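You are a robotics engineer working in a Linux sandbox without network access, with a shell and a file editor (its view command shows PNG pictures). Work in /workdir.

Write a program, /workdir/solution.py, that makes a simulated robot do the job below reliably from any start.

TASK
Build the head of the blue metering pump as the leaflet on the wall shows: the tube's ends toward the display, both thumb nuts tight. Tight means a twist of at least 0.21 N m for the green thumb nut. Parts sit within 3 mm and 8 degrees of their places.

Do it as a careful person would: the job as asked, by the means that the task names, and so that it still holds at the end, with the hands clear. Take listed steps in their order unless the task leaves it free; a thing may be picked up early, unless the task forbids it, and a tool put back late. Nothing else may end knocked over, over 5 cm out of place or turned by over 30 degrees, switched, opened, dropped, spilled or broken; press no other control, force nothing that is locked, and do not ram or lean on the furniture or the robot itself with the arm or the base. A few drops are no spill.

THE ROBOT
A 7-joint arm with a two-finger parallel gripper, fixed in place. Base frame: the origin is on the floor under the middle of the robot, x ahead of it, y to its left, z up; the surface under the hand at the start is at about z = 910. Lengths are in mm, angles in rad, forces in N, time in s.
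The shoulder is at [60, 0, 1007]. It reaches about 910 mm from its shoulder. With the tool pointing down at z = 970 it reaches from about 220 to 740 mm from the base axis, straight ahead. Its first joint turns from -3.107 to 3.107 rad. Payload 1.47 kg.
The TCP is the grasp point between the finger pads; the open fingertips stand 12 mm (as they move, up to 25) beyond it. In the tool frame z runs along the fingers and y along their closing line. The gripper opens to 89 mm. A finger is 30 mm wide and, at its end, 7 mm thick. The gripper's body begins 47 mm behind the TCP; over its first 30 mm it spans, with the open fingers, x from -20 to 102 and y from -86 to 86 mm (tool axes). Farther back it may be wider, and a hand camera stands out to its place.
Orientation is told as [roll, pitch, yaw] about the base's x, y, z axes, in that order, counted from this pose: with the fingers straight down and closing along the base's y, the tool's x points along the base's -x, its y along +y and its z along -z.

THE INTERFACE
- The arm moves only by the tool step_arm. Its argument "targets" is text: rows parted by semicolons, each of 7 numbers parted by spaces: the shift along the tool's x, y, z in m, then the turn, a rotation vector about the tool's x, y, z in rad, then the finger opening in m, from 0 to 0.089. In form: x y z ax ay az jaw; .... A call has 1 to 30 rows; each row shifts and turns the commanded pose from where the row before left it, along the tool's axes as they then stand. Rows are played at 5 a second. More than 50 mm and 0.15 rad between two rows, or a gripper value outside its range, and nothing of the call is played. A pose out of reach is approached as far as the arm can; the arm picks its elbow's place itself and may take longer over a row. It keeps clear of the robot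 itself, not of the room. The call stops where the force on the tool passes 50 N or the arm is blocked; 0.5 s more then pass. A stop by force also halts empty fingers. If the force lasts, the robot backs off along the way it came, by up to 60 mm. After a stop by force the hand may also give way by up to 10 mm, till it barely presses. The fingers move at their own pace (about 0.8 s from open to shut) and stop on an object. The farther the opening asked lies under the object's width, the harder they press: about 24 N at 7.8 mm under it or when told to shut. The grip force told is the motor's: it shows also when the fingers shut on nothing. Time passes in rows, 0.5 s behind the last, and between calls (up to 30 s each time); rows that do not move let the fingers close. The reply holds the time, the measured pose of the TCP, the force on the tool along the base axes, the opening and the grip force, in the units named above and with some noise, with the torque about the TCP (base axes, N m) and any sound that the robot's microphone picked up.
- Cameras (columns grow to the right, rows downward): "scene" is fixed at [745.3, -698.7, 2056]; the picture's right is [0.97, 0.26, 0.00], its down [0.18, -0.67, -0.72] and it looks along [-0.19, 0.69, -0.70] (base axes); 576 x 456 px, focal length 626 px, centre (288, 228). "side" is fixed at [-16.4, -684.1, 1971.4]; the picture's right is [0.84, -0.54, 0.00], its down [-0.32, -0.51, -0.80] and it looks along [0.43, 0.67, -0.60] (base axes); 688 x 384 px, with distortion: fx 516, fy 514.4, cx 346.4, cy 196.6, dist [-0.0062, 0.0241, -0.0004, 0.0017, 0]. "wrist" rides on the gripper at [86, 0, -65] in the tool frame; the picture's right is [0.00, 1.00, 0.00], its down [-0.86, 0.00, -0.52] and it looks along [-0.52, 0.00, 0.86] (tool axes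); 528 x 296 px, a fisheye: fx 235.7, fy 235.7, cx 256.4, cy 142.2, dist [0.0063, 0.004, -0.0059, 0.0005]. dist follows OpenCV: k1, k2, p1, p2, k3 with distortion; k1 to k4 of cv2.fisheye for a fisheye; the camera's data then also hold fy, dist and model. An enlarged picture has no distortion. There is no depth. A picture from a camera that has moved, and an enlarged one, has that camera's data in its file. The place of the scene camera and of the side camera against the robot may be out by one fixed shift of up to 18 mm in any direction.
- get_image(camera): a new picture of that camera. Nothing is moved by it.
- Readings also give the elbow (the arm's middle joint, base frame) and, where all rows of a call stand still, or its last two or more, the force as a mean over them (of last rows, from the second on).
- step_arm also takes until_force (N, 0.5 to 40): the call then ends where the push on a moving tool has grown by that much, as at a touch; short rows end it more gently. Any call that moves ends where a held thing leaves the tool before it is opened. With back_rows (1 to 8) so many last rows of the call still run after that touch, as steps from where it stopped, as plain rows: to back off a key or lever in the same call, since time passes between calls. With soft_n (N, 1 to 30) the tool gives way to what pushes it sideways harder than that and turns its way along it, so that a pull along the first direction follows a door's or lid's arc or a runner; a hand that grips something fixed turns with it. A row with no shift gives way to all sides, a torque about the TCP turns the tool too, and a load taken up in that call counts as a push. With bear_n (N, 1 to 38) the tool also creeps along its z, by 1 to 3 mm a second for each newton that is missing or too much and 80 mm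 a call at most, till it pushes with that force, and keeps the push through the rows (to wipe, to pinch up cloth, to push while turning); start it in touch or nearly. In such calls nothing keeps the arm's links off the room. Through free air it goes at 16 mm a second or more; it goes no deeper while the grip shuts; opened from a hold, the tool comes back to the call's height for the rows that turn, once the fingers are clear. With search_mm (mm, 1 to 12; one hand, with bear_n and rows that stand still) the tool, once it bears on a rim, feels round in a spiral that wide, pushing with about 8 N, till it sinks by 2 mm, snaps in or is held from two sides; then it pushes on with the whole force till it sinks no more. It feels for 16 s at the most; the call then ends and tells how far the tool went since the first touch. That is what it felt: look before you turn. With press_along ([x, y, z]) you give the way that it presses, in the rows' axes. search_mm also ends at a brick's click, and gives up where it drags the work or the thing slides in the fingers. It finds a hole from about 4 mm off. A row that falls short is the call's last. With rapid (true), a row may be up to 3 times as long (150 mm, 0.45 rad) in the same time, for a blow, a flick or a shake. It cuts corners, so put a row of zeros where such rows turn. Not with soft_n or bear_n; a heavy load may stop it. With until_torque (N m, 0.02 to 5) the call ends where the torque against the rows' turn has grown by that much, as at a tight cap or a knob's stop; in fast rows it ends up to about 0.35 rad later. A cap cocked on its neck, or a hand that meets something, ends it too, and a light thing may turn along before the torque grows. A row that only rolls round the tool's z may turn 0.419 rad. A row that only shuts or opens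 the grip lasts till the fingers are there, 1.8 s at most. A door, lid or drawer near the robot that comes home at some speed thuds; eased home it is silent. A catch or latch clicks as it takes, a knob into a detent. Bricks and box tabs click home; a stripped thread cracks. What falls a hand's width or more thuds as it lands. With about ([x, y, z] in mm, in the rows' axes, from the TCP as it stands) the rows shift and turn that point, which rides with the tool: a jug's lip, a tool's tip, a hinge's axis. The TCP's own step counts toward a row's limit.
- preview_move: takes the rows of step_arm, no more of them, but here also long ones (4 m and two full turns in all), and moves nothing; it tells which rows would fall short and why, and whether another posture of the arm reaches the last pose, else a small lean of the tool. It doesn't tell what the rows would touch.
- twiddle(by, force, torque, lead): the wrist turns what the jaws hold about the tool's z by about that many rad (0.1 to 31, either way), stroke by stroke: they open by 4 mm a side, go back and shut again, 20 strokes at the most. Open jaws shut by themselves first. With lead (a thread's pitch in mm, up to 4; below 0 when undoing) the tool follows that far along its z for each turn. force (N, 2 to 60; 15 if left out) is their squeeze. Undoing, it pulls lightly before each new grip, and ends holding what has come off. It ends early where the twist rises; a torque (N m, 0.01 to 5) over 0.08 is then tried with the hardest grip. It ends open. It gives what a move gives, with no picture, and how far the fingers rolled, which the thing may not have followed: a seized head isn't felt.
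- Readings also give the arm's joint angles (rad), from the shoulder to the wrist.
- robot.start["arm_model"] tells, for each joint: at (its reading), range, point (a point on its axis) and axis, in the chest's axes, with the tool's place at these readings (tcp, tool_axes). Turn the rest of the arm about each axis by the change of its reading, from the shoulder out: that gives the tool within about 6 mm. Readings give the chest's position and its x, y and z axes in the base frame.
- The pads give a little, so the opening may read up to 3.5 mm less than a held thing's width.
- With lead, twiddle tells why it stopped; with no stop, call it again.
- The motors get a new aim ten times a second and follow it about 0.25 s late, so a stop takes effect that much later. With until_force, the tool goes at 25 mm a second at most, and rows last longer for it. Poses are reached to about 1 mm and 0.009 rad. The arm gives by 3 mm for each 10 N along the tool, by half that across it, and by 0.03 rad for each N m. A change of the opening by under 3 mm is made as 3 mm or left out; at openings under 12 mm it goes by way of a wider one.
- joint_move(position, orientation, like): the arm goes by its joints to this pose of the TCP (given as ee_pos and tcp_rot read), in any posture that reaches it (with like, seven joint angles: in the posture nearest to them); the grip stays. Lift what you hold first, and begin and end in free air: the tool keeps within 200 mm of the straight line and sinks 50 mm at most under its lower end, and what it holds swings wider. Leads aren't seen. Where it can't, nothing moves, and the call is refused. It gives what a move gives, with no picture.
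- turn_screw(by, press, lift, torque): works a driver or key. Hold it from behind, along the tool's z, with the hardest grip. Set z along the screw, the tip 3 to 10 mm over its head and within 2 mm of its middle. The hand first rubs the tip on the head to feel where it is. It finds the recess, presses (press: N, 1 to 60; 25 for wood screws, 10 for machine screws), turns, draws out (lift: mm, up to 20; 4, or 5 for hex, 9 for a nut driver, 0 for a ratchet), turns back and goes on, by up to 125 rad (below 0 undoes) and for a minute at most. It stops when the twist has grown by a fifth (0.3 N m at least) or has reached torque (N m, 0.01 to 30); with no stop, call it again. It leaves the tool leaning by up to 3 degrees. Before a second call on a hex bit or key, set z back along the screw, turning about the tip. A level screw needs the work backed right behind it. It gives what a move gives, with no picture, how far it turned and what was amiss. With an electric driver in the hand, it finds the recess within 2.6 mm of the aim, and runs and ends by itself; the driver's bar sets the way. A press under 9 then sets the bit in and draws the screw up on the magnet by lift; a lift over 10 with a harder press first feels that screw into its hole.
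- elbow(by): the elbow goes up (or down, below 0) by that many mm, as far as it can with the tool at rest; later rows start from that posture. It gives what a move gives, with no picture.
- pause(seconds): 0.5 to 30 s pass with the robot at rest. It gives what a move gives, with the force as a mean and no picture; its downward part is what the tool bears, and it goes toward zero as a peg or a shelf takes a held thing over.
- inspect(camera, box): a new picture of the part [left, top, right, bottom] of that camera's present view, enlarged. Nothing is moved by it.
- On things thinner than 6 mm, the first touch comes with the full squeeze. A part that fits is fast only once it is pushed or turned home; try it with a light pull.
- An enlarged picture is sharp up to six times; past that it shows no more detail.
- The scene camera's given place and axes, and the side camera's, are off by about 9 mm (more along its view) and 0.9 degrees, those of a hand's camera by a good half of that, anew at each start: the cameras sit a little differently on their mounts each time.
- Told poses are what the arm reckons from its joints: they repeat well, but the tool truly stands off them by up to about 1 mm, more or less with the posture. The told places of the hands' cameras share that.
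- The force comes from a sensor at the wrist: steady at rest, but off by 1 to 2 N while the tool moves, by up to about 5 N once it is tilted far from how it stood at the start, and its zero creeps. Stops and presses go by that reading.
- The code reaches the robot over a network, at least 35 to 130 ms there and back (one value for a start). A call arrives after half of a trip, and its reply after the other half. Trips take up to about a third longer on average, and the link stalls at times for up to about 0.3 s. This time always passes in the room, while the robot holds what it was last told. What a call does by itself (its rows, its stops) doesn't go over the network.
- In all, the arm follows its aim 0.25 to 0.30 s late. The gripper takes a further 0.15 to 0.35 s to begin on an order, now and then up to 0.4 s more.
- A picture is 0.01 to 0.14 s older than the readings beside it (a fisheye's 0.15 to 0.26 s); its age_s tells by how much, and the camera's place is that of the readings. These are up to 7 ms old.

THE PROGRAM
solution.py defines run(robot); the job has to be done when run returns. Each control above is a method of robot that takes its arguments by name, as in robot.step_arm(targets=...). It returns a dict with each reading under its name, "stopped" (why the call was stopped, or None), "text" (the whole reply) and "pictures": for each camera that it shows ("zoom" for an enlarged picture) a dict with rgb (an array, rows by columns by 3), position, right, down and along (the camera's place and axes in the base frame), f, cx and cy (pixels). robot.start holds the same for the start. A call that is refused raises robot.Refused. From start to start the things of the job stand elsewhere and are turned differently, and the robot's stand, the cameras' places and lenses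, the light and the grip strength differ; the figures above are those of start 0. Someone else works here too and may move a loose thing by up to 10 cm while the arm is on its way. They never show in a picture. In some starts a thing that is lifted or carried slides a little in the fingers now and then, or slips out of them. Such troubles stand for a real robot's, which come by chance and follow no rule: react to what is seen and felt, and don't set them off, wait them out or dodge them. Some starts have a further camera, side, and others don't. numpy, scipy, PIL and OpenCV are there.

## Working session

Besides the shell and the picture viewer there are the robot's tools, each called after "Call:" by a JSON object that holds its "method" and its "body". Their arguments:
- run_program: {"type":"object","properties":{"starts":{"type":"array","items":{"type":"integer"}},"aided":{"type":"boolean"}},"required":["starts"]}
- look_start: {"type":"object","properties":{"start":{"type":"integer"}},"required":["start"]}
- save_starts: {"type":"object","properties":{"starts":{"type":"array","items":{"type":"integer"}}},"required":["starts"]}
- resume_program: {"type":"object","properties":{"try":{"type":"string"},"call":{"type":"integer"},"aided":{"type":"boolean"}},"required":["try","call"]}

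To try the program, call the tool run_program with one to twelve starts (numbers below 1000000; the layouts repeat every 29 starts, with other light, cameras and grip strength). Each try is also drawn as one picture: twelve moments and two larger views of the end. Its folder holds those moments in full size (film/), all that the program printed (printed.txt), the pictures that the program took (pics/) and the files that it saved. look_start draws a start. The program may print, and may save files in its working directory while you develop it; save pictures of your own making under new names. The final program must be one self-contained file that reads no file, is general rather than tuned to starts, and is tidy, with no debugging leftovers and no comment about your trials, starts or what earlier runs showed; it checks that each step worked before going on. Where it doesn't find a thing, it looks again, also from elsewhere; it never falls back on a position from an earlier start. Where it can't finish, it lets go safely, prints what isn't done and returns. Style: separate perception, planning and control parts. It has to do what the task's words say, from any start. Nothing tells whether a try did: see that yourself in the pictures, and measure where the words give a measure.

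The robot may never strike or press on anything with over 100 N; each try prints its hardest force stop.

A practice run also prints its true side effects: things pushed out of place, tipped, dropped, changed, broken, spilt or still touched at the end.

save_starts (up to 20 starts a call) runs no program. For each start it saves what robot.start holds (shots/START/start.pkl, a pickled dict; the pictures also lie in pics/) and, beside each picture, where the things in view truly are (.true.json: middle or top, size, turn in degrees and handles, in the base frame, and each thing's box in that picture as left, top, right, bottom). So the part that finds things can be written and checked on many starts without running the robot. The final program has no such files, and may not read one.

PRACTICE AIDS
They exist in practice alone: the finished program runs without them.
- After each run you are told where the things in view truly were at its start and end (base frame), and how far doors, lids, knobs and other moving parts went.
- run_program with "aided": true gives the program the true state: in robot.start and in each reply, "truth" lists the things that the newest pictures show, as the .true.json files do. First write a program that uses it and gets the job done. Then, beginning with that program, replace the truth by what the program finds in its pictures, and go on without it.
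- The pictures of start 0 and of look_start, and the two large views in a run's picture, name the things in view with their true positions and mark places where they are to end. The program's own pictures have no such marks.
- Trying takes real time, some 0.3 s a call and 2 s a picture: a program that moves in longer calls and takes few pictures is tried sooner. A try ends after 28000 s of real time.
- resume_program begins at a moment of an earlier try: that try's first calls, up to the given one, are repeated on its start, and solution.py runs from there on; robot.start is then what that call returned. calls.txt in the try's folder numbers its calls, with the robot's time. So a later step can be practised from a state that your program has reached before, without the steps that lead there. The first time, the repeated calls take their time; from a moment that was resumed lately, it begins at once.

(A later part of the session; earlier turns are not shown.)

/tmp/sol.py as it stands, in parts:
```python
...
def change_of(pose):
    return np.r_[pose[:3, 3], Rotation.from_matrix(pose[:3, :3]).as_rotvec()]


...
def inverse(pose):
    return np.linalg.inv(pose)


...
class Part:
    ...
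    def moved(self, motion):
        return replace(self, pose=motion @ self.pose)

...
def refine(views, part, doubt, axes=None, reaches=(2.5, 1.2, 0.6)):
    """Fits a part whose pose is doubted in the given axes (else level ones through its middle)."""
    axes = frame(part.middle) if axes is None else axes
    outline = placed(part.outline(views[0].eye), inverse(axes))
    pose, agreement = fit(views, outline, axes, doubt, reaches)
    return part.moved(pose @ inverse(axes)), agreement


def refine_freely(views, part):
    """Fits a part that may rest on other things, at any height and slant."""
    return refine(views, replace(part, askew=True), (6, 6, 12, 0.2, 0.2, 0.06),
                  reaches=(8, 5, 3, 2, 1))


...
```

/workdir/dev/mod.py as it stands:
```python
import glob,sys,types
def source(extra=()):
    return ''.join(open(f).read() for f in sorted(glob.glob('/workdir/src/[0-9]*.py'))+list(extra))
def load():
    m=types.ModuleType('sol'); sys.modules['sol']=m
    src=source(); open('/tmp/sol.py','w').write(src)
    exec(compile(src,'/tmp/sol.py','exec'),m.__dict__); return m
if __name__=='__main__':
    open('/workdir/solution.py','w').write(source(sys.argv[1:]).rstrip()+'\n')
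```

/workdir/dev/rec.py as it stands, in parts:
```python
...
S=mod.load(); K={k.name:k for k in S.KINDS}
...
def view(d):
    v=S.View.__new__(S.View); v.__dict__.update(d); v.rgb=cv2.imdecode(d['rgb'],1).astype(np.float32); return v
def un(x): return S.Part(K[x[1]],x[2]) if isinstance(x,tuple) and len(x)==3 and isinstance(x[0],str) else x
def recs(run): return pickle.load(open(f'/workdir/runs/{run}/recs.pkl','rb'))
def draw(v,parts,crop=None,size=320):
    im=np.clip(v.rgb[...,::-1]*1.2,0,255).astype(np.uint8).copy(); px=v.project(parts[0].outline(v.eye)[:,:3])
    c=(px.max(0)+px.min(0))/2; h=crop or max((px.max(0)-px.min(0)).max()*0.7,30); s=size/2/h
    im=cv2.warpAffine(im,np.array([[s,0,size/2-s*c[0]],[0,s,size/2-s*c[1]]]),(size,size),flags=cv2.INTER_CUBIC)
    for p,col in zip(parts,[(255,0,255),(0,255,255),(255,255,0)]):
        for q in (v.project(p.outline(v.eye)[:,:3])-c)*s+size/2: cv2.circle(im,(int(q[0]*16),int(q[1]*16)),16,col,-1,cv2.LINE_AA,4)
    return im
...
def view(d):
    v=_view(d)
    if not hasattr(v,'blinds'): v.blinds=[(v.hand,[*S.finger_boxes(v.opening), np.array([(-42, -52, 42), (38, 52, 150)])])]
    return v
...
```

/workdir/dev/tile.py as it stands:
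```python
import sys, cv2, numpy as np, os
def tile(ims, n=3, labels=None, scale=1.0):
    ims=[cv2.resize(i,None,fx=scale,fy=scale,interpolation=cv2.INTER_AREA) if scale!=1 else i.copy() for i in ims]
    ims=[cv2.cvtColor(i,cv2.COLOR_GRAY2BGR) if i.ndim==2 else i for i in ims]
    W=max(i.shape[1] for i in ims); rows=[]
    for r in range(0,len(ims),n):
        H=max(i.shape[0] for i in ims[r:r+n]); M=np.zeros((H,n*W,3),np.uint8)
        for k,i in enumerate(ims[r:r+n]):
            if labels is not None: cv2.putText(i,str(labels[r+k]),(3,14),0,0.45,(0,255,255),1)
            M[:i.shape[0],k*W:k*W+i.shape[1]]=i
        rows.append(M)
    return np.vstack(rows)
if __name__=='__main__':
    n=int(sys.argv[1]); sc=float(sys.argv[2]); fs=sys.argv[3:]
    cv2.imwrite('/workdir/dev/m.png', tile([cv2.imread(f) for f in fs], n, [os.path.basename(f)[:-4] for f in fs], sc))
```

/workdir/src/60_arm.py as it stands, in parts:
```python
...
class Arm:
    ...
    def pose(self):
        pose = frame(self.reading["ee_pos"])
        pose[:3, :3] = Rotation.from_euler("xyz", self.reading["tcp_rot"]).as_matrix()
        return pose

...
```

Call:
{"method": "run_program", "body": {"starts": [15,16,17,18,39,40,41,42,43,58,59,60]}}

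```text
start 15: the program ran to its end; ended at 863 s after 544 calls; force stops 0; side effects: none; picture: runs/042_start15/film.png
truly, at the start (base frame, mm): yellow pump rotor middle [178.0, 402.0, 924.0], turned 104.0 degrees; pump roller middle [261.0, 290.0, 919.0], turned 178.0 degrees; pump roller middle [374.0, 362.0, 919.0], turned 9.0 degrees; pump roller middle [292.0, 369.0, 919.0], turned -93.0 degrees; pump roller middle [458.0, 411.0, 919.0], turned 28.0 degrees; red tube cassette middle [130.0, 548.0, 925.0], turned 21.0 degrees; clear pump cover middle [389.0, 663.0, 931.0], turned -44.0 degrees; green thumb nut middle [412.0, 292.0, 918.0], turned 0.0 degrees; green thumb nut middle [413.0, 390.0, 918.0], turned -157.0 degrees; metering pump middle [350.0, 520.0, 971.0], turned -45.0 degrees
truly, at the end (base frame, mm): yellow pump rotor middle [349.0, 520.0, 992.0], turned 44.0 degrees; pump roller middle [364.0, 504.0, 997.0], turned -167.0 degrees; pump roller middle [335.0, 536.0, 997.0], turned 59.0 degrees; pump roller middle [334.0, 505.0, 997.0], turned -73.0 degrees; pump roller middle [365.0, 535.0, 997.0], turned 9.0 degrees; red tube cassette middle [350.0, 521.0, 993.0], turned -45.0 degrees; clear pump cover middle [389.0, 663.0, 931.0], turned -44.0 degrees; green thumb nut middle [412.0, 292.0, 918.0], turned 0.0 degrees; green thumb nut middle [413.0, 390.0, 918.0], turned -157.0 degrees; metering pump middle [350.0, 520.0, 971.0], turned -45.0 degrees; cover rest middle [389.0, 663.0, 919.0], turned -44.0 degrees; medium measuring cylinder middle [544.0, 658.0, 1010.0], turned -45.0 degrees; dirty beaker middle [615.0, 347.0, 946.0], turned 15.0 degrees; kitchen scale tare button middle [388.0, 763.0, 929.0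], slid to -0.0 (shut 0.0, open 2.0)
truly, parts that move: kitchen scale tare button slides from 0 (shut) to 2 (open) mm: -0 at the start, -0 to -0 on the way, -0 at the end
t slipped out of the fingers | cassette: it has slid off beside its seat | cover: there is no free way for the hand | cover: there is no free way for the hand | cover: there is no free way for the hand | cover: there is no free way for the hand | cover: there is no free way for the hand | cover: there is no free way for the hand | cover: there is no free way for the hand | cover: there is no free way for the hand | cover: there is no free way for the hand | Not done: cover, thumb nut, thumb nut.

start 16: the program ran to its end; ended at 784 s after 259 calls; force stops 0; side effects: none; picture: runs/042_start16/film.png
truly, at the start (base frame, mm): yellow pump rotor middle [160.0, 558.0, 924.0], turned 70.0 degrees; pump roller middle [309.0, 159.0, 919.0], turned -45.0 degrees; pump roller middle [306.0, 278.0, 919.0], turned -81.0 degrees; pump roller middle [441.0, 386.0, 919.0], turned -96.0 degrees; pump roller middle [215.0, 481.0, 919.0], turned -156.0 degrees; red tube cassette middle [202.0, 350.0, 925.0], turned 159.0 degrees; clear pump cover middle [246.0, 670.0, 931.0], turned -51.0 degrees; green thumb nut middle [548.0, 445.0, 918.0], turned 96.0 degrees; green thumb nut middle [482.0, 301.0, 918.0], turned 137.0 degrees
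truly, at the end (base frame, mm): yellow pump rotor middle [350.0, 449.0, 992.0], turned 45.0 degrees; pump roller middle [366.0, 434.0, 997.0], turned -59.0 degrees; pump roller middle [334.0, 433.0, 997.0], turned -90.0 degrees; pump roller middle [365.0, 465.0, 997.0], turned -117.0 degrees; pump roller middle [334.0, 465.0, 997.0], turned -175.0 degrees; red tube cassette middle [350.0, 450.0, 993.0], turned -44.0 degrees; clear pump cover middle [350.0, 449.0, 1011.0], turned -45.0 degrees; green thumb nut middle [387.0, 412.0, 1022.0], turned 95.0 degrees; green thumb nut middle [312.0, 486.0, 1022.0], turned 137.0 degrees; metering pump middle [349.0, 449.0, 971.0], turned -45.0 degrees; medium measuring cylinder middle [544.0, 587.0, 1010.0], turned -45.0 degrees; cover rest middle [246.0, 670.0, 919.0], turned -51.0 degrees; kitchen scale tare button middle [388.0, 692.0, 929.0], slid to -0.0 (shut 0.0, open 2.0)
truly, parts that move: kitchen scale tare button slides from 0 (shut) to 2 (open) mm: -0 at the start, -0 to -0 on the way, -0 at the end; top wide drawer slides from 0 (shut) to 420 (open) mm: 0 at the start, 0 to 0 on the way, 0 at the end; middle wide drawer slides from 0 (shut) to 420 (open) mm: 0 at the start, 0 to 0 on the way, 0 at the end
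rotor: it is not between the fingers | The pump head is built.

start 17: the program ran to its end; ended at 683 s after 214 calls; force stops 0; side effects: none; picture: runs/042_start17/film.png
truly, at the start (base frame, mm): yellow pump rotor middle [93.0, 474.0, 924.0], turned -168.0 degrees; pump roller middle [229.0, 400.0, 919.0], turned 5.0 degrees; pump roller middle [325.0, 432.0, 919.0], turned 138.0 degrees; pump roller middle [201.0, 311.0, 919.0], turned -54.0 degrees; pump roller middle [346.0, 273.0, 919.0], turned 114.0 degrees; red tube cassette middle [15.0, 589.0, 925.0], turned 91.0 degrees; clear pump cover middle [107.0, 757.0, 931.0], turned -64.0 degrees; green thumb nut middle [143.0, 340.0, 918.0], turned -45.0 degrees; green thumb nut middle [447.0, 467.0, 918.0], turned -78.0 degrees; metering pump middle [244.0, 555.0, 971.0], turned -45.0 degrees
truly, at the end (base frame, mm): yellow pump rotor middle [244.0, 555.0, 992.0], turned -134.0 degrees; pump roller middle [228.0, 570.0, 997.0], turned 52.0 degrees; pump roller middle [259.0, 570.0, 997.0], turned 148.0 degrees; pump roller middle [228.0, 539.0, 997.0], turned -36.0 degrees; pump roller middle [259.0, 540.0, 997.0], turned 127.0 degrees; red tube cassette middle [244.0, 555.0, 993.0], turned -44.0 degrees; clear pump cover middle [243.0, 554.0, 1011.0], turned -44.0 degrees; green thumb nut middle [206.0, 592.0, 1022.0], turned -68.0 degrees; green thumb nut middle [281.0, 518.0, 1022.0], turned -112.0 degrees; metering pump middle [243.0, 555.0, 971.0], turned -45.0 degrees; medium measuring cylinder middle [438.0, 693.0, 1010.0], turned -45.0 degrees; cover rest middle [107.0, 757.0, 919.0], turned -64.0 degrees; kitchen scale tare button middle [282.0, 798.0,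 929.0], slid to -0.0 (shut 0.0, open 2.0); dirty beaker middle [509.0, 382.0, 946.0], turned 15.0 degrees
truly, parts that move: kitchen scale tare button slides from 0 (shut) to 2 (open) mm: -0 at the start, -0 to -0 on the way, -0 at the end; top wide drawer slides from 0 (shut) to 420 (open) mm: 0 at the start, 0 to 0 on the way, 0 at the end; middle wide drawer slides from 0 (shut) to 420 (open) mm: 0 at the start, 0 to 0 on the way, 0 at the end
The pump head is built.

start 18: the program ran to its end; ended at 786 s after 501 calls; force stops 0; side effects: none; picture: runs/042_start18/film.png
truly, at the start (base frame, mm): yellow pump rotor middle [193.0, 439.0, 924.0], turned -65.0 degrees; pump roller middle [258.0, 520.0, 919.0], turned -135.0 degrees; pump roller middle [326.0, 408.0, 919.0], turned -24.0 degrees; pump roller middle [343.0, 462.0, 919.0], turned -58.0 degrees; pump roller middle [621.0, 279.0, 919.0], turned -118.0 degrees; red tube cassette middle [176.0, 629.0, 925.0], turned 179.0 degrees; clear pump cover middle [351.0, 705.0, 931.0], turned -55.0 degrees; green thumb nut middle [460.0, 300.0, 918.0], turned -56.0 degrees; green thumb nut middle [520.0, 445.0, 918.0], turned 81.0 degrees; metering pump middle [421.0, 520.0, 971.0], turned -45.0 degrees; cover rest middle [351.0, 705.0, 919.0], turned -55.0 degrees
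truly, at the end (base frame, mm): yellow pump rotor middle [420.0, 520.0, 992.0], turned -46.0 degrees; pump roller middle [405.0, 505.0, 997.0], turned -150.0 degrees; pump roller middle [405.0, 536.0, 997.0], turned -7.0 degrees; pump roller middle [436.0, 536.0, 997.0], turned -9.0 degrees; pump roller middle [436.0, 505.0, 997.0], turned -167.0 degrees; red tube cassette middle [176.0, 631.0, 925.0], turned -179.0 degrees; clear pump cover middle [351.0, 705.0, 931.0], turned -55.0 degrees; green thumb nut middle [460.0, 300.0, 918.0], turned -56.0 degrees; green thumb nut middle [520.0, 445.0, 918.0], turned 81.0 degrees; metering pump middle [421.0, 520.0, 971.0], turned -45.0 degrees; cover rest middle [351.0, 705.0, 919.0], turned -55.0 degrees
truly, parts that move: kitchen scale tare button slides from 0 (shut) to 2 (open) mm: -0 at the start, -0 to -0 on the way, -0 at the end; top wide drawer slides from 0 (shut) to 420 (open) mm: 0 at the start, 0 to 0 on the way, 0 at the end; middle wide drawer slides from 0 (shut) to 420 (open) mm: 0 at the start, 0 to 0 on the way, 0 at the end
cassette: there is no free way for the hand | cassette: there is no free way for the hand | cassette: there is no free way for the hand | cassette: there is no free way for the hand | cassette: there is no free way for the hand | cassette: there is no free way for the hand | cassette: there is no free way for the hand | cassette: there is no free way for the hand | cassette: there is no free way for the hand | Not done: cassette, cover, thumb nut, thumb nut.

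start 39: the program ran to its end; ended at 719 s after 213 calls; force stops 0; side effects: none; picture: runs/042_start39/film.png
truly, at the start (base frame, mm): yellow pump rotor middle [236.0, 372.0, 924.0], turned 145.0 degrees; pump roller middle [484.0, 58.0, 919.0], turned 71.0 degrees; pump roller middle [340.0, 88.0, 919.0], turned 92.0 degrees; pump roller middle [369.0, -42.0, 919.0], turned -126.0 degrees; pump roller middle [291.0, 97.0, 919.0], turned 170.0 degrees; red tube cassette middle [371.0, 359.0, 925.0], turned 22.0 degrees; clear pump cover middle [523.0, 383.0, 931.0], turned -90.0 degrees; green thumb nut middle [586.0, 138.0, 918.0], turned -11.0 degrees; green thumb nut middle [292.0, 189.0, 918.0], turned 176.0 degrees; metering pump middle [465.0, 170.0, 971.0], turned -90.0 degrees; dirty beaker middle [530.0, -140.0, 946.0], turned -30.0 degrees
truly, at the end (base frame, mm): yellow pump rotor middle [466.0, 170.0, 992.0], turned 180.0 degrees; pump roller middle [487.0, 169.0, 997.0], turned 73.0 degrees; pump roller middle [466.0, 191.0, 997.0], turned -177.0 degrees; pump roller middle [466.0, 148.0, 997.0], turned -129.0 degrees; pump roller middle [444.0, 170.0, 997.0], turned 174.0 degrees; red tube cassette middle [467.0, 170.0, 993.0], turned -89.0 degrees; clear pump cover middle [466.0, 170.0, 1011.0], turned -89.0 degrees; green thumb nut middle [467.0, 117.0, 1022.0], turned -70.0 degrees; green thumb nut middle [465.0, 223.0, 1022.0], turned 155.0 degrees; metering pump middle [466.0, 170.0, 971.0], turned -89.0 degrees; medium measuring cylinder middle [700.0, 130.0, 1010.0], turned -90.0 degrees; cover rest middle [523.0, 383.0, 919.0], turned -90.0 degrees; kitchen scale tare button middle [664.0, 315.0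, 929.0], slid to -0.0 (shut 0.0, open 2.0); leaflet middle [895.0, 285.0, 1285.0], turned -90.0 degrees; kitchen scale middle [750.0, 370.0, 919.0], turned -90.0 degrees; reagent bottle cap middle [850.0, 110.0, 1040.0], turned -98.0 degrees
truly, parts that move: kitchen scale tare button slides from 0 (shut) to 2 (open) mm: -0 at the start, -0 to -0 on the way, -0 at the end
The pump head is built.

start 40: the program ran to its end; ended at 742 s after 249 calls; force stops 0; side effects: none; picture: runs/042_start40/film.png
truly, at the start (base frame, mm): yellow pump rotor middle [318.0, 333.0, 924.0], turned -162.0 degrees; pump roller middle [363.0, 94.0, 919.0], turned -23.0 degrees; pump roller middle [394.0, 146.0, 919.0], turned -21.0 degrees; pump roller middle [454.0, 102.0, 919.0], turned -55.0 degrees; pump roller middle [481.0, -18.0, 919.0], turned -19.0 degrees; red tube cassette middle [463.0, 389.0, 925.0], turned 83.0 degrees; clear pump cover middle [611.0, 436.0, 931.0], turned -94.0 degrees; green thumb nut middle [505.0, 100.0, 918.0], turned 22.0 degrees; green thumb nut middle [409.0, -3.0, 918.0], turned -66.0 degrees; dirty beaker middle [580.0, -90.0, 946.0], turned -30.0 degrees
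truly, at the end (base frame, mm): yellow pump rotor middle [515.0, 220.0, 992.0], turned -180.0 degrees; pump roller middle [493.0, 220.0, 997.0], turned -19.0 degrees; pump roller middle [515.0, 242.0, 997.0], turned 44.0 degrees; pump roller middle [537.0, 220.0, 997.0], turned -52.0 degrees; pump roller middle [515.0, 198.0, 997.0], turned -14.0 degrees; red tube cassette middle [516.0, 220.0, 993.0], turned -90.0 degrees; clear pump cover middle [515.0, 221.0, 1011.0], turned -90.0 degrees; green thumb nut middle [515.0, 167.0, 1022.0], turned 6.0 degrees; green thumb nut middle [515.0, 273.0, 1022.0], turned -85.0 degrees; metering pump middle [515.0, 220.0, 971.0], turned -90.0 degrees; medium measuring cylinder middle [750.0, 180.0, 1010.0], turned -90.0 degrees; cover rest middle [611.0, 436.0, 919.0], turned -94.0 degrees; kitchen scale tare button middle [714.0, 365.0, 929.0], slid to -0.0 (shut 0.0, open 2.0); leaflet middle [945.0, 335.0, 1285.0], turned -90.0 degrees; kitchen scale middle [800.0, 420.0, 919.0], turned -90.0 degrees; reagent bottle cap middle [900.0, 160.0, 1040.0], turned -98.0 degrees
truly, parts that move: kitchen scale tare button slides from 0 (shut) to 2 (open) mm: -0 at the start, -0 to -0 on the way, -0 at the end; top wide drawer slides from 0 (shut) to 420 (open) mm: 0 at the start, 0 to 0 on the way, 0 at the end; middle wide drawer slides from 0 (shut) to 420 (open) mm: 0 at the start, 0 to 0 on the way, 0 at the end
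cover: it is not seen at its seat | The pump head is built.

start 41: the program ran to its end; ended at 822 s after 294 calls; force stops 0; side effects: none; picture: runs/042_start41/film.png
truly, at the start (base frame, mm): yellow pump rotor middle [360.0, 188.0, 924.0], turned -126.0 degrees; pump roller middle [458.0, 238.0, 919.0], turned -73.0 degrees; pump roller middle [506.0, -61.0, 919.0], turned 66.0 degrees; pump roller middle [437.0, -7.0, 919.0], turned 65.0 degrees; pump roller middle [360.0, 54.0, 919.0], turned 146.0 degrees; red tube cassette middle [492.0, 366.0, 925.0], turned 77.0 degrees; clear pump cover middle [612.0, 309.0, 931.0], turned -82.0 degrees; green thumb nut middle [692.0, 170.0, 918.0], turned -152.0 degrees; green thumb nut middle [653.0, 64.0, 918.0], turned 69.0 degrees; metering pump middle [515.0, 120.0, 971.0], turned -90.0 degrees; cover rest middle [612.0, 309.0, 919.0], turned -82.0 degrees; kitchen scale tare button middle [714.0, 265.0, 929.0], slid to -0.0 (shut 0.0, open 2.0); medium measuring cylinder middle [750.0, 80.0, 1010.0], turned -90.0 degrees
truly, at the end (base frame, mm): yellow pump rotor middle [515.0, 120.0, 992.0], turned -90.0 degrees; pump roller middle [537.0, 120.0, 997.0], turned -76.0 degrees; pump roller middle [494.0, 120.0, 997.0], turned 103.0 degrees; pump roller middle [515.0, 142.0, 997.0], turned 66.0 degrees; pump roller middle [516.0, 98.0, 997.0], turned -151.0 degrees; red tube cassette middle [516.0, 120.0, 993.0], turned -90.0 degrees; clear pump cover middle [515.0, 120.0, 1011.0], turned -90.0 degrees; green thumb nut middle [515.0, 173.0, 1022.0], turned -170.0 degrees; green thumb nut middle [515.0, 67.0, 1022.0], turned 58.0 degrees; metering pump middle [515.0, 120.0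, 971.0], turned -90.0 degrees; medium measuring cylinder middle [750.0, 80.0, 1010.0], turned -90.0 degrees; cover rest middle [612.0, 309.0, 919.0], turned -82.0 degrees; kitchen scale tare button middle [714.0, 265.0, 929.0], slid to -0.0 (shut 0.0, open 2.0); leaflet middle [945.0, 235.0, 1285.0], turned -90.0 degrees; kitchen scale middle [800.0, 320.0, 919.0], turned -90.0 degrees; reagent bottle cap middle [900.0, 60.0, 1040.0], turned -98.0 degrees
truly, parts that move: kitchen scale tare button slides from 0 (shut) to 2 (open) mm: -0 at the start, -0 to -0 on the way, -0 at the end; top wide drawer slides from 0 (shut) to 420 (open) mm: 0 at the start, 0 to 0 on the way, 0 at the end; middle wide drawer slides from 0 (shut) to 420 (open) mm: 0 at the start, 0 to 0 on the way, 0 at the end
roller: it is no longer where it lay | roller: the hand was stopped on its way | The pump head is built.

start 42: the program ran to its end; ended at 671 s after 209 calls; force stops 0; side effects: none; picture: runs/042_start42/film.png
truly, at the start (base frame, mm): yellow pump rotor middle [277.0, 109.0, 924.0], turned -106.0 degrees; pump roller middle [404.0, 76.0, 919.0], turned -127.0 degrees; pump roller middle [351.0, 282.0, 919.0], turned -109.0 degrees; pump roller middle [269.0, 240.0, 919.0], turned 165.0 degrees; pump roller middle [372.0, -18.0, 919.0], turned 8.0 degrees; red tube cassette middle [326.0, 446.0, 925.0], turned -3.0 degrees; clear pump cover middle [558.0, 433.0, 931.0], turned -82.0 degrees; green thumb nut middle [610.0, 295.0, 918.0], turned 59.0 degrees; green thumb nut middle [318.0, -30.0, 918.0], turned -39.0 degrees; metering pump middle [465.0, 220.0, 971.0], turned -90.0 degrees; dirty beaker middle [530.0, -90.0, 946.0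], turned -30.0 degrees
truly, at the end (base frame, mm): yellow pump rotor middle [465.0, 220.0, 992.0], turned -90.0 degrees; pump roller middle [465.0, 242.0, 997.0], turned -132.0 degrees; pump roller middle [487.0, 220.0, 997.0], turned -164.0 degrees; pump roller middle [443.0, 220.0, 997.0], turned 166.0 degrees; pump roller middle [465.0, 197.0, 997.0], turned 74.0 degrees; red tube cassette middle [467.0, 219.0, 993.0], turned -90.0 degrees; clear pump cover middle [466.0, 220.0, 1011.0], turned -90.0 degrees; green thumb nut middle [465.0, 167.0, 1022.0], turned 50.0 degrees; green thumb nut middle [465.0, 273.0, 1022.0], turned -48.0 degrees; metering pump middle [465.0, 220.0, 971.0], turned -90.0 degrees; medium measuring cylinder middle [700.0, 180.0, 1010.0], turned -90.0 degrees; cover rest middle [558.0, 433.0, 919.0], turned -82.0 degrees; kitchen scale tare button middle [664.0, 365.0, 929.0], slid to -0.0 (shut 0.0, open 2.0); leaflet middle [895.0, 335.0, 1285.0], turned -90.0 degrees; kitchen scale middle [750.0, 420.0, 919.0], turned -90.0 degrees; reagent bottle cap middle [850.0, 160.0, 1040.0], turned -98.0 degrees
truly, parts that move: kitchen scale tare button slides from 0 (shut) to 2 (open) mm: -0 at the start, -0 to -0 on the way, -0 at the end
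The pump head is built.

start 43: the program ran to its end; ended at 676 s after 213 calls; force stops 0; side effects: none; picture: runs/042_start43/film.png
truly, at the start (base frame, mm): yellow pump rotor middle [385.0, 332.0, 924.0], turned -137.0 degrees; pump roller middle [331.0, -18.0, 919.0], turned -139.0 degrees; pump roller middle [368.0, -72.0, 919.0], turned 53.0 degrees; pump roller middle [511.0, -180.0, 919.0], turned -33.0 degrees; pump roller middle [334.0, 33.0, 919.0], turned -11.0 degrees; red tube cassette middle [330.0, 143.0, 925.0], turned 84.0 degrees; clear pump cover middle [597.0, 323.0, 931.0], turned -78.0 degrees; green thumb nut middle [752.0, 8.0, 918.0], turned 87.0 degrees; green thumb nut middle [674.0, -48.0, 918.0], turned -134.0 degrees; metering pump middle [515.0, 120.0, 971.0], turned -90.0 degrees
truly, at the end (base frame, mm): yellow pump rotor middle [515.0, 120.0, 992.0], turned -90.0 degrees; pump roller middle [516.0, 141.0, 997.0], turned 168.0 degrees; pump roller middle [493.0, 120.0, 997.0], turned 50.0 degrees; pump roller middle [515.0, 97.0, 997.0], turned -95.0 degrees; pump roller middle [537.0, 120.0, 997.0], turned -17.0 degrees; red tube cassette middle [516.0, 120.0, 993.0], turned -90.0 degrees; clear pump cover middle [515.0, 120.0, 1011.0], turned -90.0 degrees; green thumb nut middle [515.0, 173.0, 1022.0], turned 69.0 degrees; green thumb nut middle [515.0, 67.0, 1022.0], turned -153.0 degrees; metering pump middle [515.0, 120.0, 971.0], turned -90.0 degrees; medium measuring cylinder middle [750.0, 80.0, 1010.0], turned -90.0 degrees; cover rest middle [597.0, 323.0, 919.0], turned -78.0 degrees; kitchen scale tare button middle [714.0, 265.0, 929.0], slid to -0.0 (shut 0.0, open 2.0);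 leaflet middle [945.0, 235.0, 1285.0], turned -90.0 degrees; kitchen scale middle [800.0, 320.0, 919.0], turned -90.0 degrees; reagent bottle cap middle [900.0, 60.0, 1040.0], turned -98.0 degrees
truly, parts that move: kitchen scale tare button slides from 0 (shut) to 2 (open) mm: -0 at the start, -0 to -0 on the way, -0 at the end; top wide drawer slides from 0 (shut) to 420 (open) mm: 0 at the start, 0 to 0 on the way, 0 at the end; middle wide drawer slides from 0 (shut) to 420 (open) mm: 0 at the start, 0 to 0 on the way, 0 at the end
The pump head is built.

start 58: the program ran to its end; ended at 662 s after 211 calls; force stops 0; side effects: none; picture: runs/042_start58/film.png
truly, at the start (base frame, mm): yellow pump rotor middle [412.0, 350.0, 924.0], turned 43.0 degrees; pump roller middle [457.0, 104.0, 919.0], turned -21.0 degrees; pump roller middle [312.0, 79.0, 919.0], turned -62.0 degrees; pump roller middle [274.0, 333.0, 919.0], turned 169.0 degrees; pump roller middle [547.0, 19.0, 919.0], turned 140.0 degrees; red tube cassette middle [458.0, 492.0, 925.0], turned 81.0 degrees; clear pump cover middle [635.0, 305.0, 931.0], turned -92.0 degrees; green thumb nut middle [368.0, 218.0, 918.0], turned -67.0 degrees; green thumb nut middle [390.0, 138.0, 918.0], turned -67.0 degrees; metering pump middle [515.0, 220.0, 971.0], turned -90.0 degrees
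truly, at the end (base frame, mm): yellow pump rotor middle [515.0, 220.0, 992.0], turned 0.0 degrees; pump roller middle [537.0, 220.0, 997.0], turned -29.0 degrees; pump roller middle [493.0, 220.0, 997.0], turned -28.0 degrees; pump roller middle [515.0, 198.0, 997.0], turned 163.0 degrees; pump roller middle [516.0, 242.0, 997.0], turned 136.0 degrees; red tube cassette middle [516.0, 220.0, 993.0], turned -90.0 degrees; clear pump cover middle [515.0, 220.0, 1011.0], turned -90.0 degrees; green thumb nut middle [515.0, 167.0, 1022.0], turned -84.0 degrees; green thumb nut middle [515.0, 273.0, 1022.0], turned -88.0 degrees; metering pump middle [515.0, 220.0, 971.0], turned -90.0 degrees; cover rest middle [635.0, 305.0, 919.0], turned -92.0 degrees; medium measuring cylinder middle [750.0, 180.0, 1010.0], turned -90.0 degrees; kitchen scale tare button middle [714.0, 365.0, 929.0], slid to -0.0 (shut 0.0, open 2.0); leaflet middle [945.0, 335.0, 1285.0], turned -90.0 degrees; kitchen scale middle [800.0, 420.0, 919.0], turned -90.0 degrees; reagent bottle cap middle [900.0, 160.0, 1040.0], turned -98.0 degrees
truly, parts that move: kitchen scale tare button slides from 0 (shut) to 2 (open) mm: -0 at the start, -0 to -0 on the way, -0 at the end; middle wide drawer slides from 0 (shut) to 420 (open) mm: 0 at the start, 0 to 0 on the way, 0 at the end
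The pump head is built.

start 59: the program ran to its end; ended at 789 s after 291 calls; force stops 0; side effects: none; picture: runs/042_start59/film.png
truly, at the start (base frame, mm): yellow pump rotor middle [146.0, 487.0, 924.0], turned 25.0 degrees; pump roller middle [253.0, 541.0, 919.0], turned -35.0 degrees; pump roller middle [355.0, 319.0, 919.0], turned -131.0 degrees; pump roller middle [502.0, 268.0, 919.0], turned -103.0 degrees; pump roller middle [338.0, 257.0, 919.0], turned 52.0 degrees; red tube cassette middle [240.0, 334.0, 925.0], turned -130.0 degrees; clear pump cover middle [272.0, 666.0, 931.0], turned -65.0 degrees; green thumb nut middle [470.0, 196.0, 918.0], turned 86.0 degrees; green thumb nut middle [402.0, 560.0, 918.0], turned -25.0 degrees; metering pump middle [350.0, 449.0, 971.0], turned -45.0 degrees; dirty beaker middle [615.0, 276.0, 946.0], turned 15.0 degrees
truly, at the end (base frame, mm): yellow pump rotor middle [350.0, 449.0, 992.0], turned 45.0 degrees; pump roller middle [365.0, 464.0, 997.0], turned -45.0 degrees; pump roller middle [334.0, 464.0, 997.0], turned -154.0 degrees; pump roller middle [366.0, 433.0, 997.0], turned -123.0 degrees; pump roller middle [334.0, 433.0, 997.0], turned 31.0 degrees; red tube cassette middle [351.0, 450.0, 993.0], turned -45.0 degrees; clear pump cover middle [350.0, 450.0, 1011.0], turned -45.0 degrees; green thumb nut middle [312.0, 487.0, 1022.0], turned 86.0 degrees; green thumb nut middle [387.0, 412.0, 1022.0], turned -27.0 degrees; metering pump middle [350.0, 449.0, 971.0], turned -45.0 degrees; medium measuring cylinder middle [544.0, 587.0, 1010.0], turned -45.0 degrees; cover rest middle [272.0, 666.0, 919.0], turned -65.0 degrees; kitchen scale tare button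 middle [388.0, 692.0, 929.0], slid to -0.0 (shut 0.0, open 2.0); leaflet middle [572.0, 834.0, 1285.0], turned -45.0 degrees; kitchen scale middle [410.0, 792.0, 919.0], turned -45.0 degrees
truly, parts that move: kitchen scale tare button slides from 0 (shut) to 2 (open) mm: -0 at the start, -0 to -0 on the way, -0 at the end; middle wide drawer slides from 0 (shut) to 420 (open) mm: 0 at the start, 0 to 0 on the way, 0 at the end
roller: it is no longer where it lay | cover: it is not seen at its seat | The pump head is built.

start 60: the program ran to its end; ended at 667 s after 210 calls; force stops 0; side effects: none; picture: runs/042_start60/film.png
truly, at the start (base frame, mm): yellow pump rotor middle [9.0, 507.0, 924.0], turned 171.0 degrees; pump roller middle [435.0, 364.0, 919.0], turned -136.0 degrees; pump roller middle [143.0, 499.0, 919.0], turned -78.0 degrees; pump roller middle [258.0, 418.0, 919.0], turned -86.0 degrees; pump roller middle [175.0, 322.0, 919.0], turned 44.0 degrees; red tube cassette middle [66.0, 671.0, 925.0], turned -144.0 degrees; clear pump cover middle [192.0, 752.0, 931.0], turned -72.0 degrees; green thumb nut middle [246.0, 291.0, 918.0], turned -48.0 degrees; green thumb nut middle [139.0, 430.0, 918.0], turned 96.0 degrees
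truly, at the end (base frame, mm): yellow pump rotor middle [244.0, 555.0, 992.0], turned -135.0 degrees; pump roller middle [259.0, 540.0, 997.0], turned 179.0 degrees; pump roller middle [259.0, 571.0, 997.0], turned -67.0 degrees; pump roller middle [228.0, 571.0, 997.0], turned -69.0 degrees; pump roller middle [228.0, 540.0, 997.0], turned 60.0 degrees; red tube cassette middle [245.0, 556.0, 993.0], turned -45.0 degrees; clear pump cover middle [244.0, 555.0, 1011.0], turned -46.0 degrees; green thumb nut middle [206.0, 593.0, 1022.0], turned -43.0 degrees; green thumb nut middle [281.0, 518.0, 1022.0], turned 70.0 degrees; metering pump middle [244.0, 555.0, 971.0], turned -45.0 degrees; cover rest middle [192.0, 752.0, 919.0], turned -72.0 degrees; medium measuring cylinder middle [438.0, 693.0, 1010.0], turned -45.0 degrees; kitchen scale tare button middle [282.0, 798.0, 929.0], slid to -0.0 (shut 0.0, open 2.0); dirty beaker middle [509.0, 382.0, 946.0], turned 15.0 degrees
truly, parts that move: kitchen scale tare button slides from 0 (shut) to 2 (open) mm: -0 at the start, -0 to -0 on the way, -0 at the end; top wide drawer slides from 0 (shut) to 420 (open) mm: 0 at the start, 0 to 0 on the way, 0 at the end; middle wide drawer slides from 0 (shut) to 420 (open) mm: 0 at the start, 0 to 0 on the way, 0 at the end
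The pump head is built.
```

```bash
cd /workdir; grep -v "calibrate\|refine\|fit:" runs/042_start15/log.txt | cut -c1-200 | sed -n '18,75p'
```

```text
  #99 plan_transfer: hand=[458.8 411.6 943.0 y180 l0] wind=-0.80 head=223 room=15.0 seat=[365.8 535.5 1021.4 y165 l-0]
  #101 identify: roller off=[-0.25 -0.59] at [458.54 411.02 918.74] tilt=0 agree=0.92
#105 t=163.5 insert roller at [458.7 410.8 943.3 y180 l-0]
  #108 find_in_hand: roller change=[-0.55 -0.49  1.1 ] [-0.01 -2.31 -0.  ] agree=0.79
#115 t=178.7 install roller at [365.0 535.8 1082.7 y164 l2]
  #117 t=181.5 elbo  STOP=None  [364.8, 535.9, 1083.1] w=31.3 F=[0.0, 0.5, 0.3]
  #117 plan_transfer: hand=[370.1 356.2 943.0 y-120 l-0] wind=0.19 head=322 room=14.5 seat=[336.6 528.5 1021.6 y-75 l-0]
  #119 identify: roller off=[-0.43 -0.53] at [373.7  362.63 918.71] tilt=0 agree=0.91
#123 t=192.5 insert roller at [370.9 355.5 943.2 y-120 l0]
  #126 find_in_hand: roller change=[-0.2  -0.19  0.01] [-0.   -0.1   0.01] agree=0.80
#133 t=207.4 install roller at [337.4 528.1 1084.0 y-75 l0]
  #134 plan_transfer: hand=[292.1 370.4 943.0 y-75 l0] wind=0.82 head=348 room=15.0 seat=[334.5 504.4 1021.7 y-60 l0]
  #136 identify: roller off=[-0.21 -0.72] at [291.87 369.7  918.76] tilt=0 agree=0.97
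#140 t=218.9 insert roller at [291.9 369.6 943.1 y-75 l-0]
  #143 find_in_hand: roller change=[0.04 0.51 0.03] [-0.01 -0.12  0.  ] agree=0.85
#150 t=233.0 install roller at [333.8 505.0 1083.4 y-61 l0]
  #151 plan_transfer: hand=[260.9 290.8 943.0 y-60 l-0] wind=1.13 head=396 room=15.0 seat=[365.7 504.6 1021.8 y-45 l0]
  #153 identify: roller off=[ 0.05 -0.18] at [260.94 290.66 918.71] tilt=0 agree=1.00
#157 t=245.2 insert roller at [261.1 290.9 942.9 y-60 l0]
  #160 find_in_hand: roller change=[ 0.29  0.18 -0.04] [-0.01 -0.16  0.  ] agree=0.70
#167 t=260.9 install cassette at [364.8 504.4 1083.9 y-45 l1]
  #168 plan_transfer: hand=[73.4 519.2 946.5 y21 l-0] wind=1.97 head=278 room=15.0 seat=[302.2 560.7 1015.2 y-45 l0]
  #170 identify: cassette off=[0.61 0.44] at [130.44 546.94 925.01] tilt=0 agree=1.00
#174 t=274.1 insert cassette at [74.3 519.5 946.4 y21 l-0]
  #177 find_in_hand: cassette change=[ 4.21 -0.31 -6.57] [ 0.    3.53 -0.11] agree=0.85
  #181 t=287.5 step until_force=5 STOP=stopped in row 11: the force on the tool changed by as much as was ask  [297.1, 564.8, 1068.1] w=33.8 F=[0.0, 0.2, 1.1]
  #182 t=304.8 step bear_n=6 search_mm=3 STOP=None  [296.1, 562.8, 1067.9] w=33.8 F=[1.9, -0.7, 5.8]
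  #183 t=306.2 step soft_n=1.5 STOP=None  [295.7, 562.7, 1067.9] w=33.8 F=[1.5, -0.9, 6.0]
  #184 t=307.9 step until_force=5 STOP=stopped in row 6: the force on the tool changed by as much as was aske  [295.3, 563.5, 1067.9] w=33.8 F=[0.2, 0.4, 0.9]
  #185 t=325.1 step bear_n=6 search_mm=3 STOP=None  [293.1, 560.7, 1067.8] w=33.8 F=[1.5, 0.1, 6.6]
  #186 t=326.5 step soft_n=1.5 STOP=None  [293.0, 560.5, 1067.8] w=33.8 F=[2.3, 0.4, 6.3]
  #187 t=328.2 step until_force=5 STOP=stopped in row 6: the force on the tool changed by as much as was aske  [292.2, 560.6, 1067.9] w=33.8 F=[-0.5, 0.4, 1.6]
cassette: it has slid off beside its seat
#187 t=328.2 let_go  at [292.2 560.6 1067.9 y-45 l-3]
#187 t=328.2 set_down  at [292.2 560.6 1067.9 y-45 l-3]
#191 t=340.4 survey  at [74.7 518.7 1210.2 y21 l-0]
  #226 map_bench: pump [350.2 520.1 977.9 y45 l-0] cov[389.9 663.2 931.1 y-44 l-0]; cas[129.4 546.3 924.9 y21 l-0]; thu[412.9 292.5 917.9 y-0 l0]; thu[413.1 390.9 917.9 y0 l0]
#226 t=378.1 install cassette at [337.7 498.3 1123.4 y-10 l-0]
  #227 plan_transfer: hand=[73.0 519.1 946.6 y21 l-0] wind=1.96 head=278 room=15.0 seat=[302.5 560.7 1014.7 y-45 l-0]
  #229 identify: cassette off=[-0.37 -0.1 ] at [129.08 546.19 924.88] tilt=0 agree=0.99
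#233 t=404.5 insert cassette at [72.7 518.3 945.7 y21 l-0]
  #236 find_in_hand: cassette change=[-0.73 -0.31 -0.26] [ 0.01  0.11 -0.  ] agree=0.92
  #240 t=418.6 step until_force=5 STOP=stopped in row 17: the force on the tool changed by as much as was ask  [301.8, 561.1, 1038.9] w=33.8 F=[-0.3, 0.1, 1.0]
  #241 t=427.7 step bear_n=6 search_mm=3 STOP=stopped in row 2: it sank and bears again, or is held from two sides  [301.7, 560.3, 1014.5] w=33.8 F=[1.0, -1.1, 0.4]
  #242 t=429.1 step soft_n=1.5 STOP=None  [301.8, 560.3, 1014.5] w=33.8 F=[0.0, 0.0, 0.4]
#246 t=433.1 install cover at [302.2 560.6 1086.3 y-45 l3]
  #247 plan_transfer: hand=[414.1 639.9 944.7 y-44 l26] wind=1.31 head=-65 room=-3.3 seat=[373.4 496.6 1024.7 y-45 l26]
  #247 plan_route: top=1086 room=-22.8
cover: there is no free way for the hand
#247 t=434.6 let_go  at [302.1 560.7 1086.2 y-45 l3]
#248 t=436.8 survey  at [270.3 486.6 1209.7 y-45 l3]
  #283 map_bench: pump [349.7 520.0 977.5 y45 l-0] cov[389.7 662.6 930.5 y-44 l-0]; thu[412.3 292.5 917.4 y-0 l0]; thu[412.6 390.6 917.4 y-0 l0]
#283 t=472.7 install cover at [336.5 497.7 1122.6 y-10 l-0]
  #284 plan_transfer: hand=[413.9 639.4 944.1 y-44 l26] wind=1.31 head=-61 room=-3.4 seat=[373.5 496.3 1024.0 y-45 l26]
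  #284 plan_route: top=1123 room=-20.1
cover: there is no free way for the hand
#284 t=486.8 let_go  at [336.5 497.7 1122.5 y-10 l-0]
#285 t=489.1 survey  at [312.3 454.2 1209.8 y-10 l-0]
```

```bash
cd /workdir && grep -v "calibrate\|refine\|fit:" runs/042_start18/log.txt | cut -c1-200 | sed -n '26,60p'
```

```text
#112 t=171.4 insert roller at [618.2 278.3 943.5 y-165 l9]
  #115 find_in_hand: roller change=[ 0.22 -0.55  0.05] [-0.01 -0.15  0.  ] agree=0.85
#122 t=187.3 install cassette at [433.8 506.6 1083.8 y150 l9]
  #123 plan_transfer: hand=[239.0 635.3 945.9 y179 l-0] wind=-1.31 head=81 room=15.0 seat=[374.0 561.1 1014.0 y-45 l-0]
  #125 identify: cassette off=[ 0.28 -0.94] at [176.66 630.44 924.08] tilt=0 agree=1.00
#129 t=199.1 insert cassette at [239.0 634.4 945.1 y179 l-0]
  #129 plan_route: top=1082 room=-9.1
cassette: there is no free way for the hand
#129 t=199.1 let_go  at [239.0 634.4 945.1 y179 l-0]
#129 t=199.1 set_down  at [239.0 634.4 945.1 y179 l-0]
#133 t=208.9 survey  at [203.2 509.0 1209.0 y179 l-0]
  #168 map_bench: pump [421.3 520.3 976.9 y45 l-0] cov[351.4 705.6 929.8 y-55 l-0]; cas[176.0 631.1 924.0 y179 l-0]; thu[460.7 300.8 916.9 y0 l0]; thu[520.5 446.3 916.9 y0 l0]
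#168 t=243.2 install cassette at [406.8 499.6 1123.5 y-16 l-0]
  #169 plan_transfer: hand=[238.5 635.4 945.7 y179 l-0] wind=-1.31 head=81 room=15.0 seat=[373.6 561.1 1013.6 y-45 l-0]
  #171 identify: cassette off=[ 0.1  -0.86] at [176.09 630.22 924.04] tilt=0 agree=1.00
#175 t=270.6 insert cassette at [238.5 634.9 945.5 y180 l-0]
  #175 plan_route: top=1082 room=-8.4
cassette: there is no free way for the hand
#175 t=270.6 let_go  at [238.5 634.9 945.5 y180 l-0]
#175 t=270.6 set_down  at [238.5 634.9 945.5 y180 l-0]
#179 t=280.1 survey  at [200.3 500.2 1210.1 y180 l-0]
  #214 map_bench: pump [421.3 520.3 976.7 y45 l-0] cov[351.0 706.0 929.9 y-55 l0]; cas[176.8 631.3 923.8 y180 l-0]; thu[460.3 301.1 916.7 y0 l0]; thu[520.5 446.1 916.7 y-0 l-0]
#214 t=314.9 install cassette at [407.0 499.5 1124.0 y-16 l-0]
  #215 plan_transfer: hand=[239.3 636.2 945.6 y180 l-0] wind=-1.30 head=79 room=15.0 seat=[373.6 561.1 1013.5 y-45 l0]
  #217 identify: cassette off=[-0.69 -0.75] at [176.1  630.51 923.54] tilt=0 agree=1.00
#221 t=343.3 insert cassette at [238.6 635.7 945.5 y180 l-0]
  #221 plan_route: top=1082 room=-9.2
cassette: there is no free way for the hand
#221 t=343.3 let_go  at [238.6 635.7 945.5 y180 l-0]
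#221 t=343.3 set_down  at [238.6 635.7 945.5 y180 l-0]
#225 t=353.1 survey  at [199.8 501.3 1209.3 y180 l-0]
  #260 map_bench: pump [421.3 520.3 977.4 y45 l-0] cov[352.1 705.8 930.4 y-55 l-0]; cas[176.2 631.5 924.5 y-180 l-0]; thu[460.6 301.0 917.3 y-0 l0]; thu[520.3 445.9 917.4 y0 l-0]
#260 t=387.8 install cassette at [406.6 499.8 1123.3 y-16 l-0]
  #261 plan_transfer: hand=[238.7 636.7 946.3 y-180 l-0] wind=-1.29 head=78 room=15.0 seat=[373.6 561.0 1014.1 y-45 l-0]
  #263 identify: cassette off=[ 0.02 -0.48] at [176.21 631.04 924.12] tilt=0 agree=1.00
```

View /workdir/runs/042_start18/film.png

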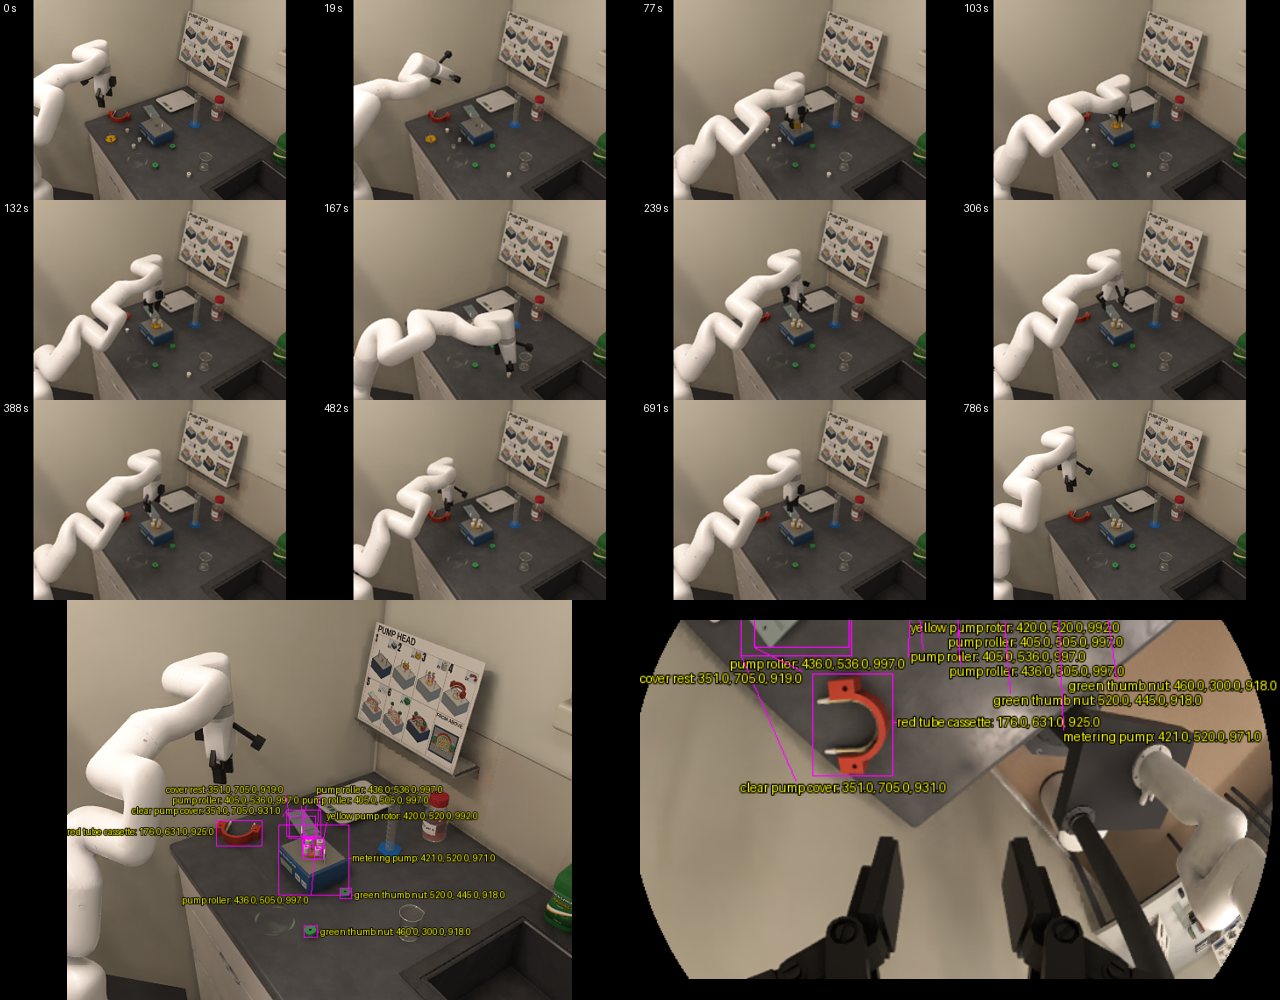

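```bash
cd /workdir && grep -B7 -A1 "not between" runs/042_start16/log.txt | cut -c1-190; grep "map_bench" runs/042_start16/log.txt | grep -o "rot\[[^]]*\]"; for s in 40 59; do grep -B4 "not seen at" runs/042_start$s/log.txt | cut -c1-190; done; grep -B6 -A2 "hand was stopped" runs/042_start41/log.txt | cut -c1-220; head -16 runs/042_start15/log.txt | cut -c1-200 | grep -A1 -B2 "slip\|left the"
```

```text
#1 t=0 survey  at [15.2 320.0 1255.0 y-0 l0]
  #37 calibrate: mount=[2.64 0.73 3.29 0.05 0.17 0.17]
  #37 map_bench: pump [350.4 448.2 977.8 y45 l-0] cov[246.0 668.9 931.1 y-51 l0]; cas[202.2 351.1 924.8 y159 l-0]; rot[161.0 557.9 923.8 y-21 l0]; thu[482.7 299.7 917.7 y0 l0]; thu[549.0 443
#37 t=37.5 install rotor at [332.4 429.8 1126.9 y-14 l0]
  #38 plan_transfer: hand=[161.0 557.9 933.6 y-111 l0] wind=-0.19 head=240 room=15.0 seat=[350.4 448.2 1001.5 y-45 l0]
  #40 identify: rotor off=[-0.49 -0.25] at [160.5  557.66 923.92] tilt=0 agree=0.91
  #43 refine: rotor off=[ 0.47 -0.32  0.02] agree=0.01
rotor: it is not between the fingers
#43 t=68.5 let_go  at [160.9 558.0 933.4 y-110 l0]
rot[161.0 557.9 923.8 y-21 l0]
rot[174.1 503.4 923.6 y-20 l-0]
#152 t=258.4 insert cover at [610.4 430.0 945.9 y-94 l17]
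  #154 fit: plate change=[0.02 0.   0.01] 0.02 n=28 agree=1.00
  #155 find_in_hand: cover change=[ 0.24 -0.13 -0.2 ] [-0.01  0.06  0.17] agree=0.76
  #162 refine: cover off=[-0.41 -0.14 -0.2 ] agree=0.43
cover: it is not seen at its seat
#193 t=315.8 insert cover at [275.0 659.8 945.9 y-65 l17]
  #195 fit: plate change=[ 0.85 -0.68 -0.16] 0.11 n=29 agree=1.00
  #196 find_in_hand: cover change=[ 0.25 -0.28 -0.22] [-0.02  0.02  0.2 ] agree=0.79
  #203 refine: cover off=[-0.22 -0.13 -0.12] agree=0.37
cover: it is not seen at its seat
  #137 fit: plate change=[ 0.4  -0.39  0.31] 0.11 n=95 agree=1.00
  #138 find_in_hand: roller change=[-0.02 -0.49  0.01] [-0.   -0.14 -0.  ] agree=0.72
  #145 refine: roller off=[ 0.42  0.22 -0.06] agree=0.97
#145 t=237.2 install roller at [493.1 120.2 1083.4 y-120 l0]
  #146 plan_transfer: hand=[333.6 -13.2 943.7 y30 l9] wind=-2.57 head=409 room=15.0 seat=[514.5 101.7 1022.0 y90 l9]
  #149 t=248.3 elbo  STOP=None  [333.2, -13.7, 1034.2] w=30.7 F=[0.1, 0.2, 0.1]
roller: the hand was stopped on its way
#150 t=249.3 let_go  at [333.5 -13.1 1018.8 y30 l9]
#151 t=251.7 survey  at [333.6 -13.9 1209.9 y30 l9]
  #43 refine: rotor off=[-0.22  0.08  0.07] agree=0.82
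#44 t=65.0 insert rotor at [178.1 402.2 933.6 y-76 l-0]
  #45 t=68.4 step  STOP=stopped in row 11: the held thing left the tool  [275.2, 446.0, 1022.4] w=43.9 F=[0.2, 0.4, 0.4]
rotor: it slipped out of the fingers
#45 t=68.4 let_go  at [275.2 446.0 1022.4 y-45 l0]
```

```bash
cd /workdir/dev && cat > t27.py <<'EOF'
from rec import *
ims=[]
for run,n in (('042_start15',177),('042_start15',236)):
    r=[r for r in recs(run) if r[1]=='find_in_hand' and r[0]==n][0]
    v=view(r[2]); held=un(r[3][0]); f=un(r[4][0])
    a,b=S.refine([v],held.moved(v.hand),(1.5,1,0.4,0.004,0.01,0.01),v.hand); print(n,b,r[4][1],a.moved(S.inverse(v.hand)).middle-held.middle)
    q,c=S.refine_freely([v],held.moved(v.hand)); q=q.moved(S.inverse(v.hand)); print('free',c,q.middle-held.middle,np.degrees(S.change_of(q.pose@S.inverse(held.pose))[3:]))
    ims.append(draw(v,[held.moved(v.hand),f.moved(v.hand)],size=500))
row=[]
for run in ('042_start40','042_start59'):
    for r in recs(run):
        if r[1]=='refine' and r[3][0][1]=='cover' and r[3][0][2][2,3]>1000:
            v=view(r[2]); row.append(draw(v,[un(r[3][0]),un(r[4][0])],size=500)); print(run,r[0],r[4][1])
cv2.imwrite('m.png',np.vstack([np.hstack(ims),np.hstack(row[:2])]))
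EOF
python3 t27.py
```

```text
177 0.32608695652173914 0.8488372093023255 [ 0.05 -0.05  0.03]
free 0.4788732394366197 [ 0.11  0.87 -2.54] [1.92 2.21 0.59]
236 0.9183673469387755 0.9183673469387755 [-0.73 -0.31 -0.26]
free 0.96 [ 1.19 -0.08 -1.08] [ 0.16 -0.23  0.24]
042_start40 162 0.42857142857142855
042_start59 203 0.37142857142857144
```

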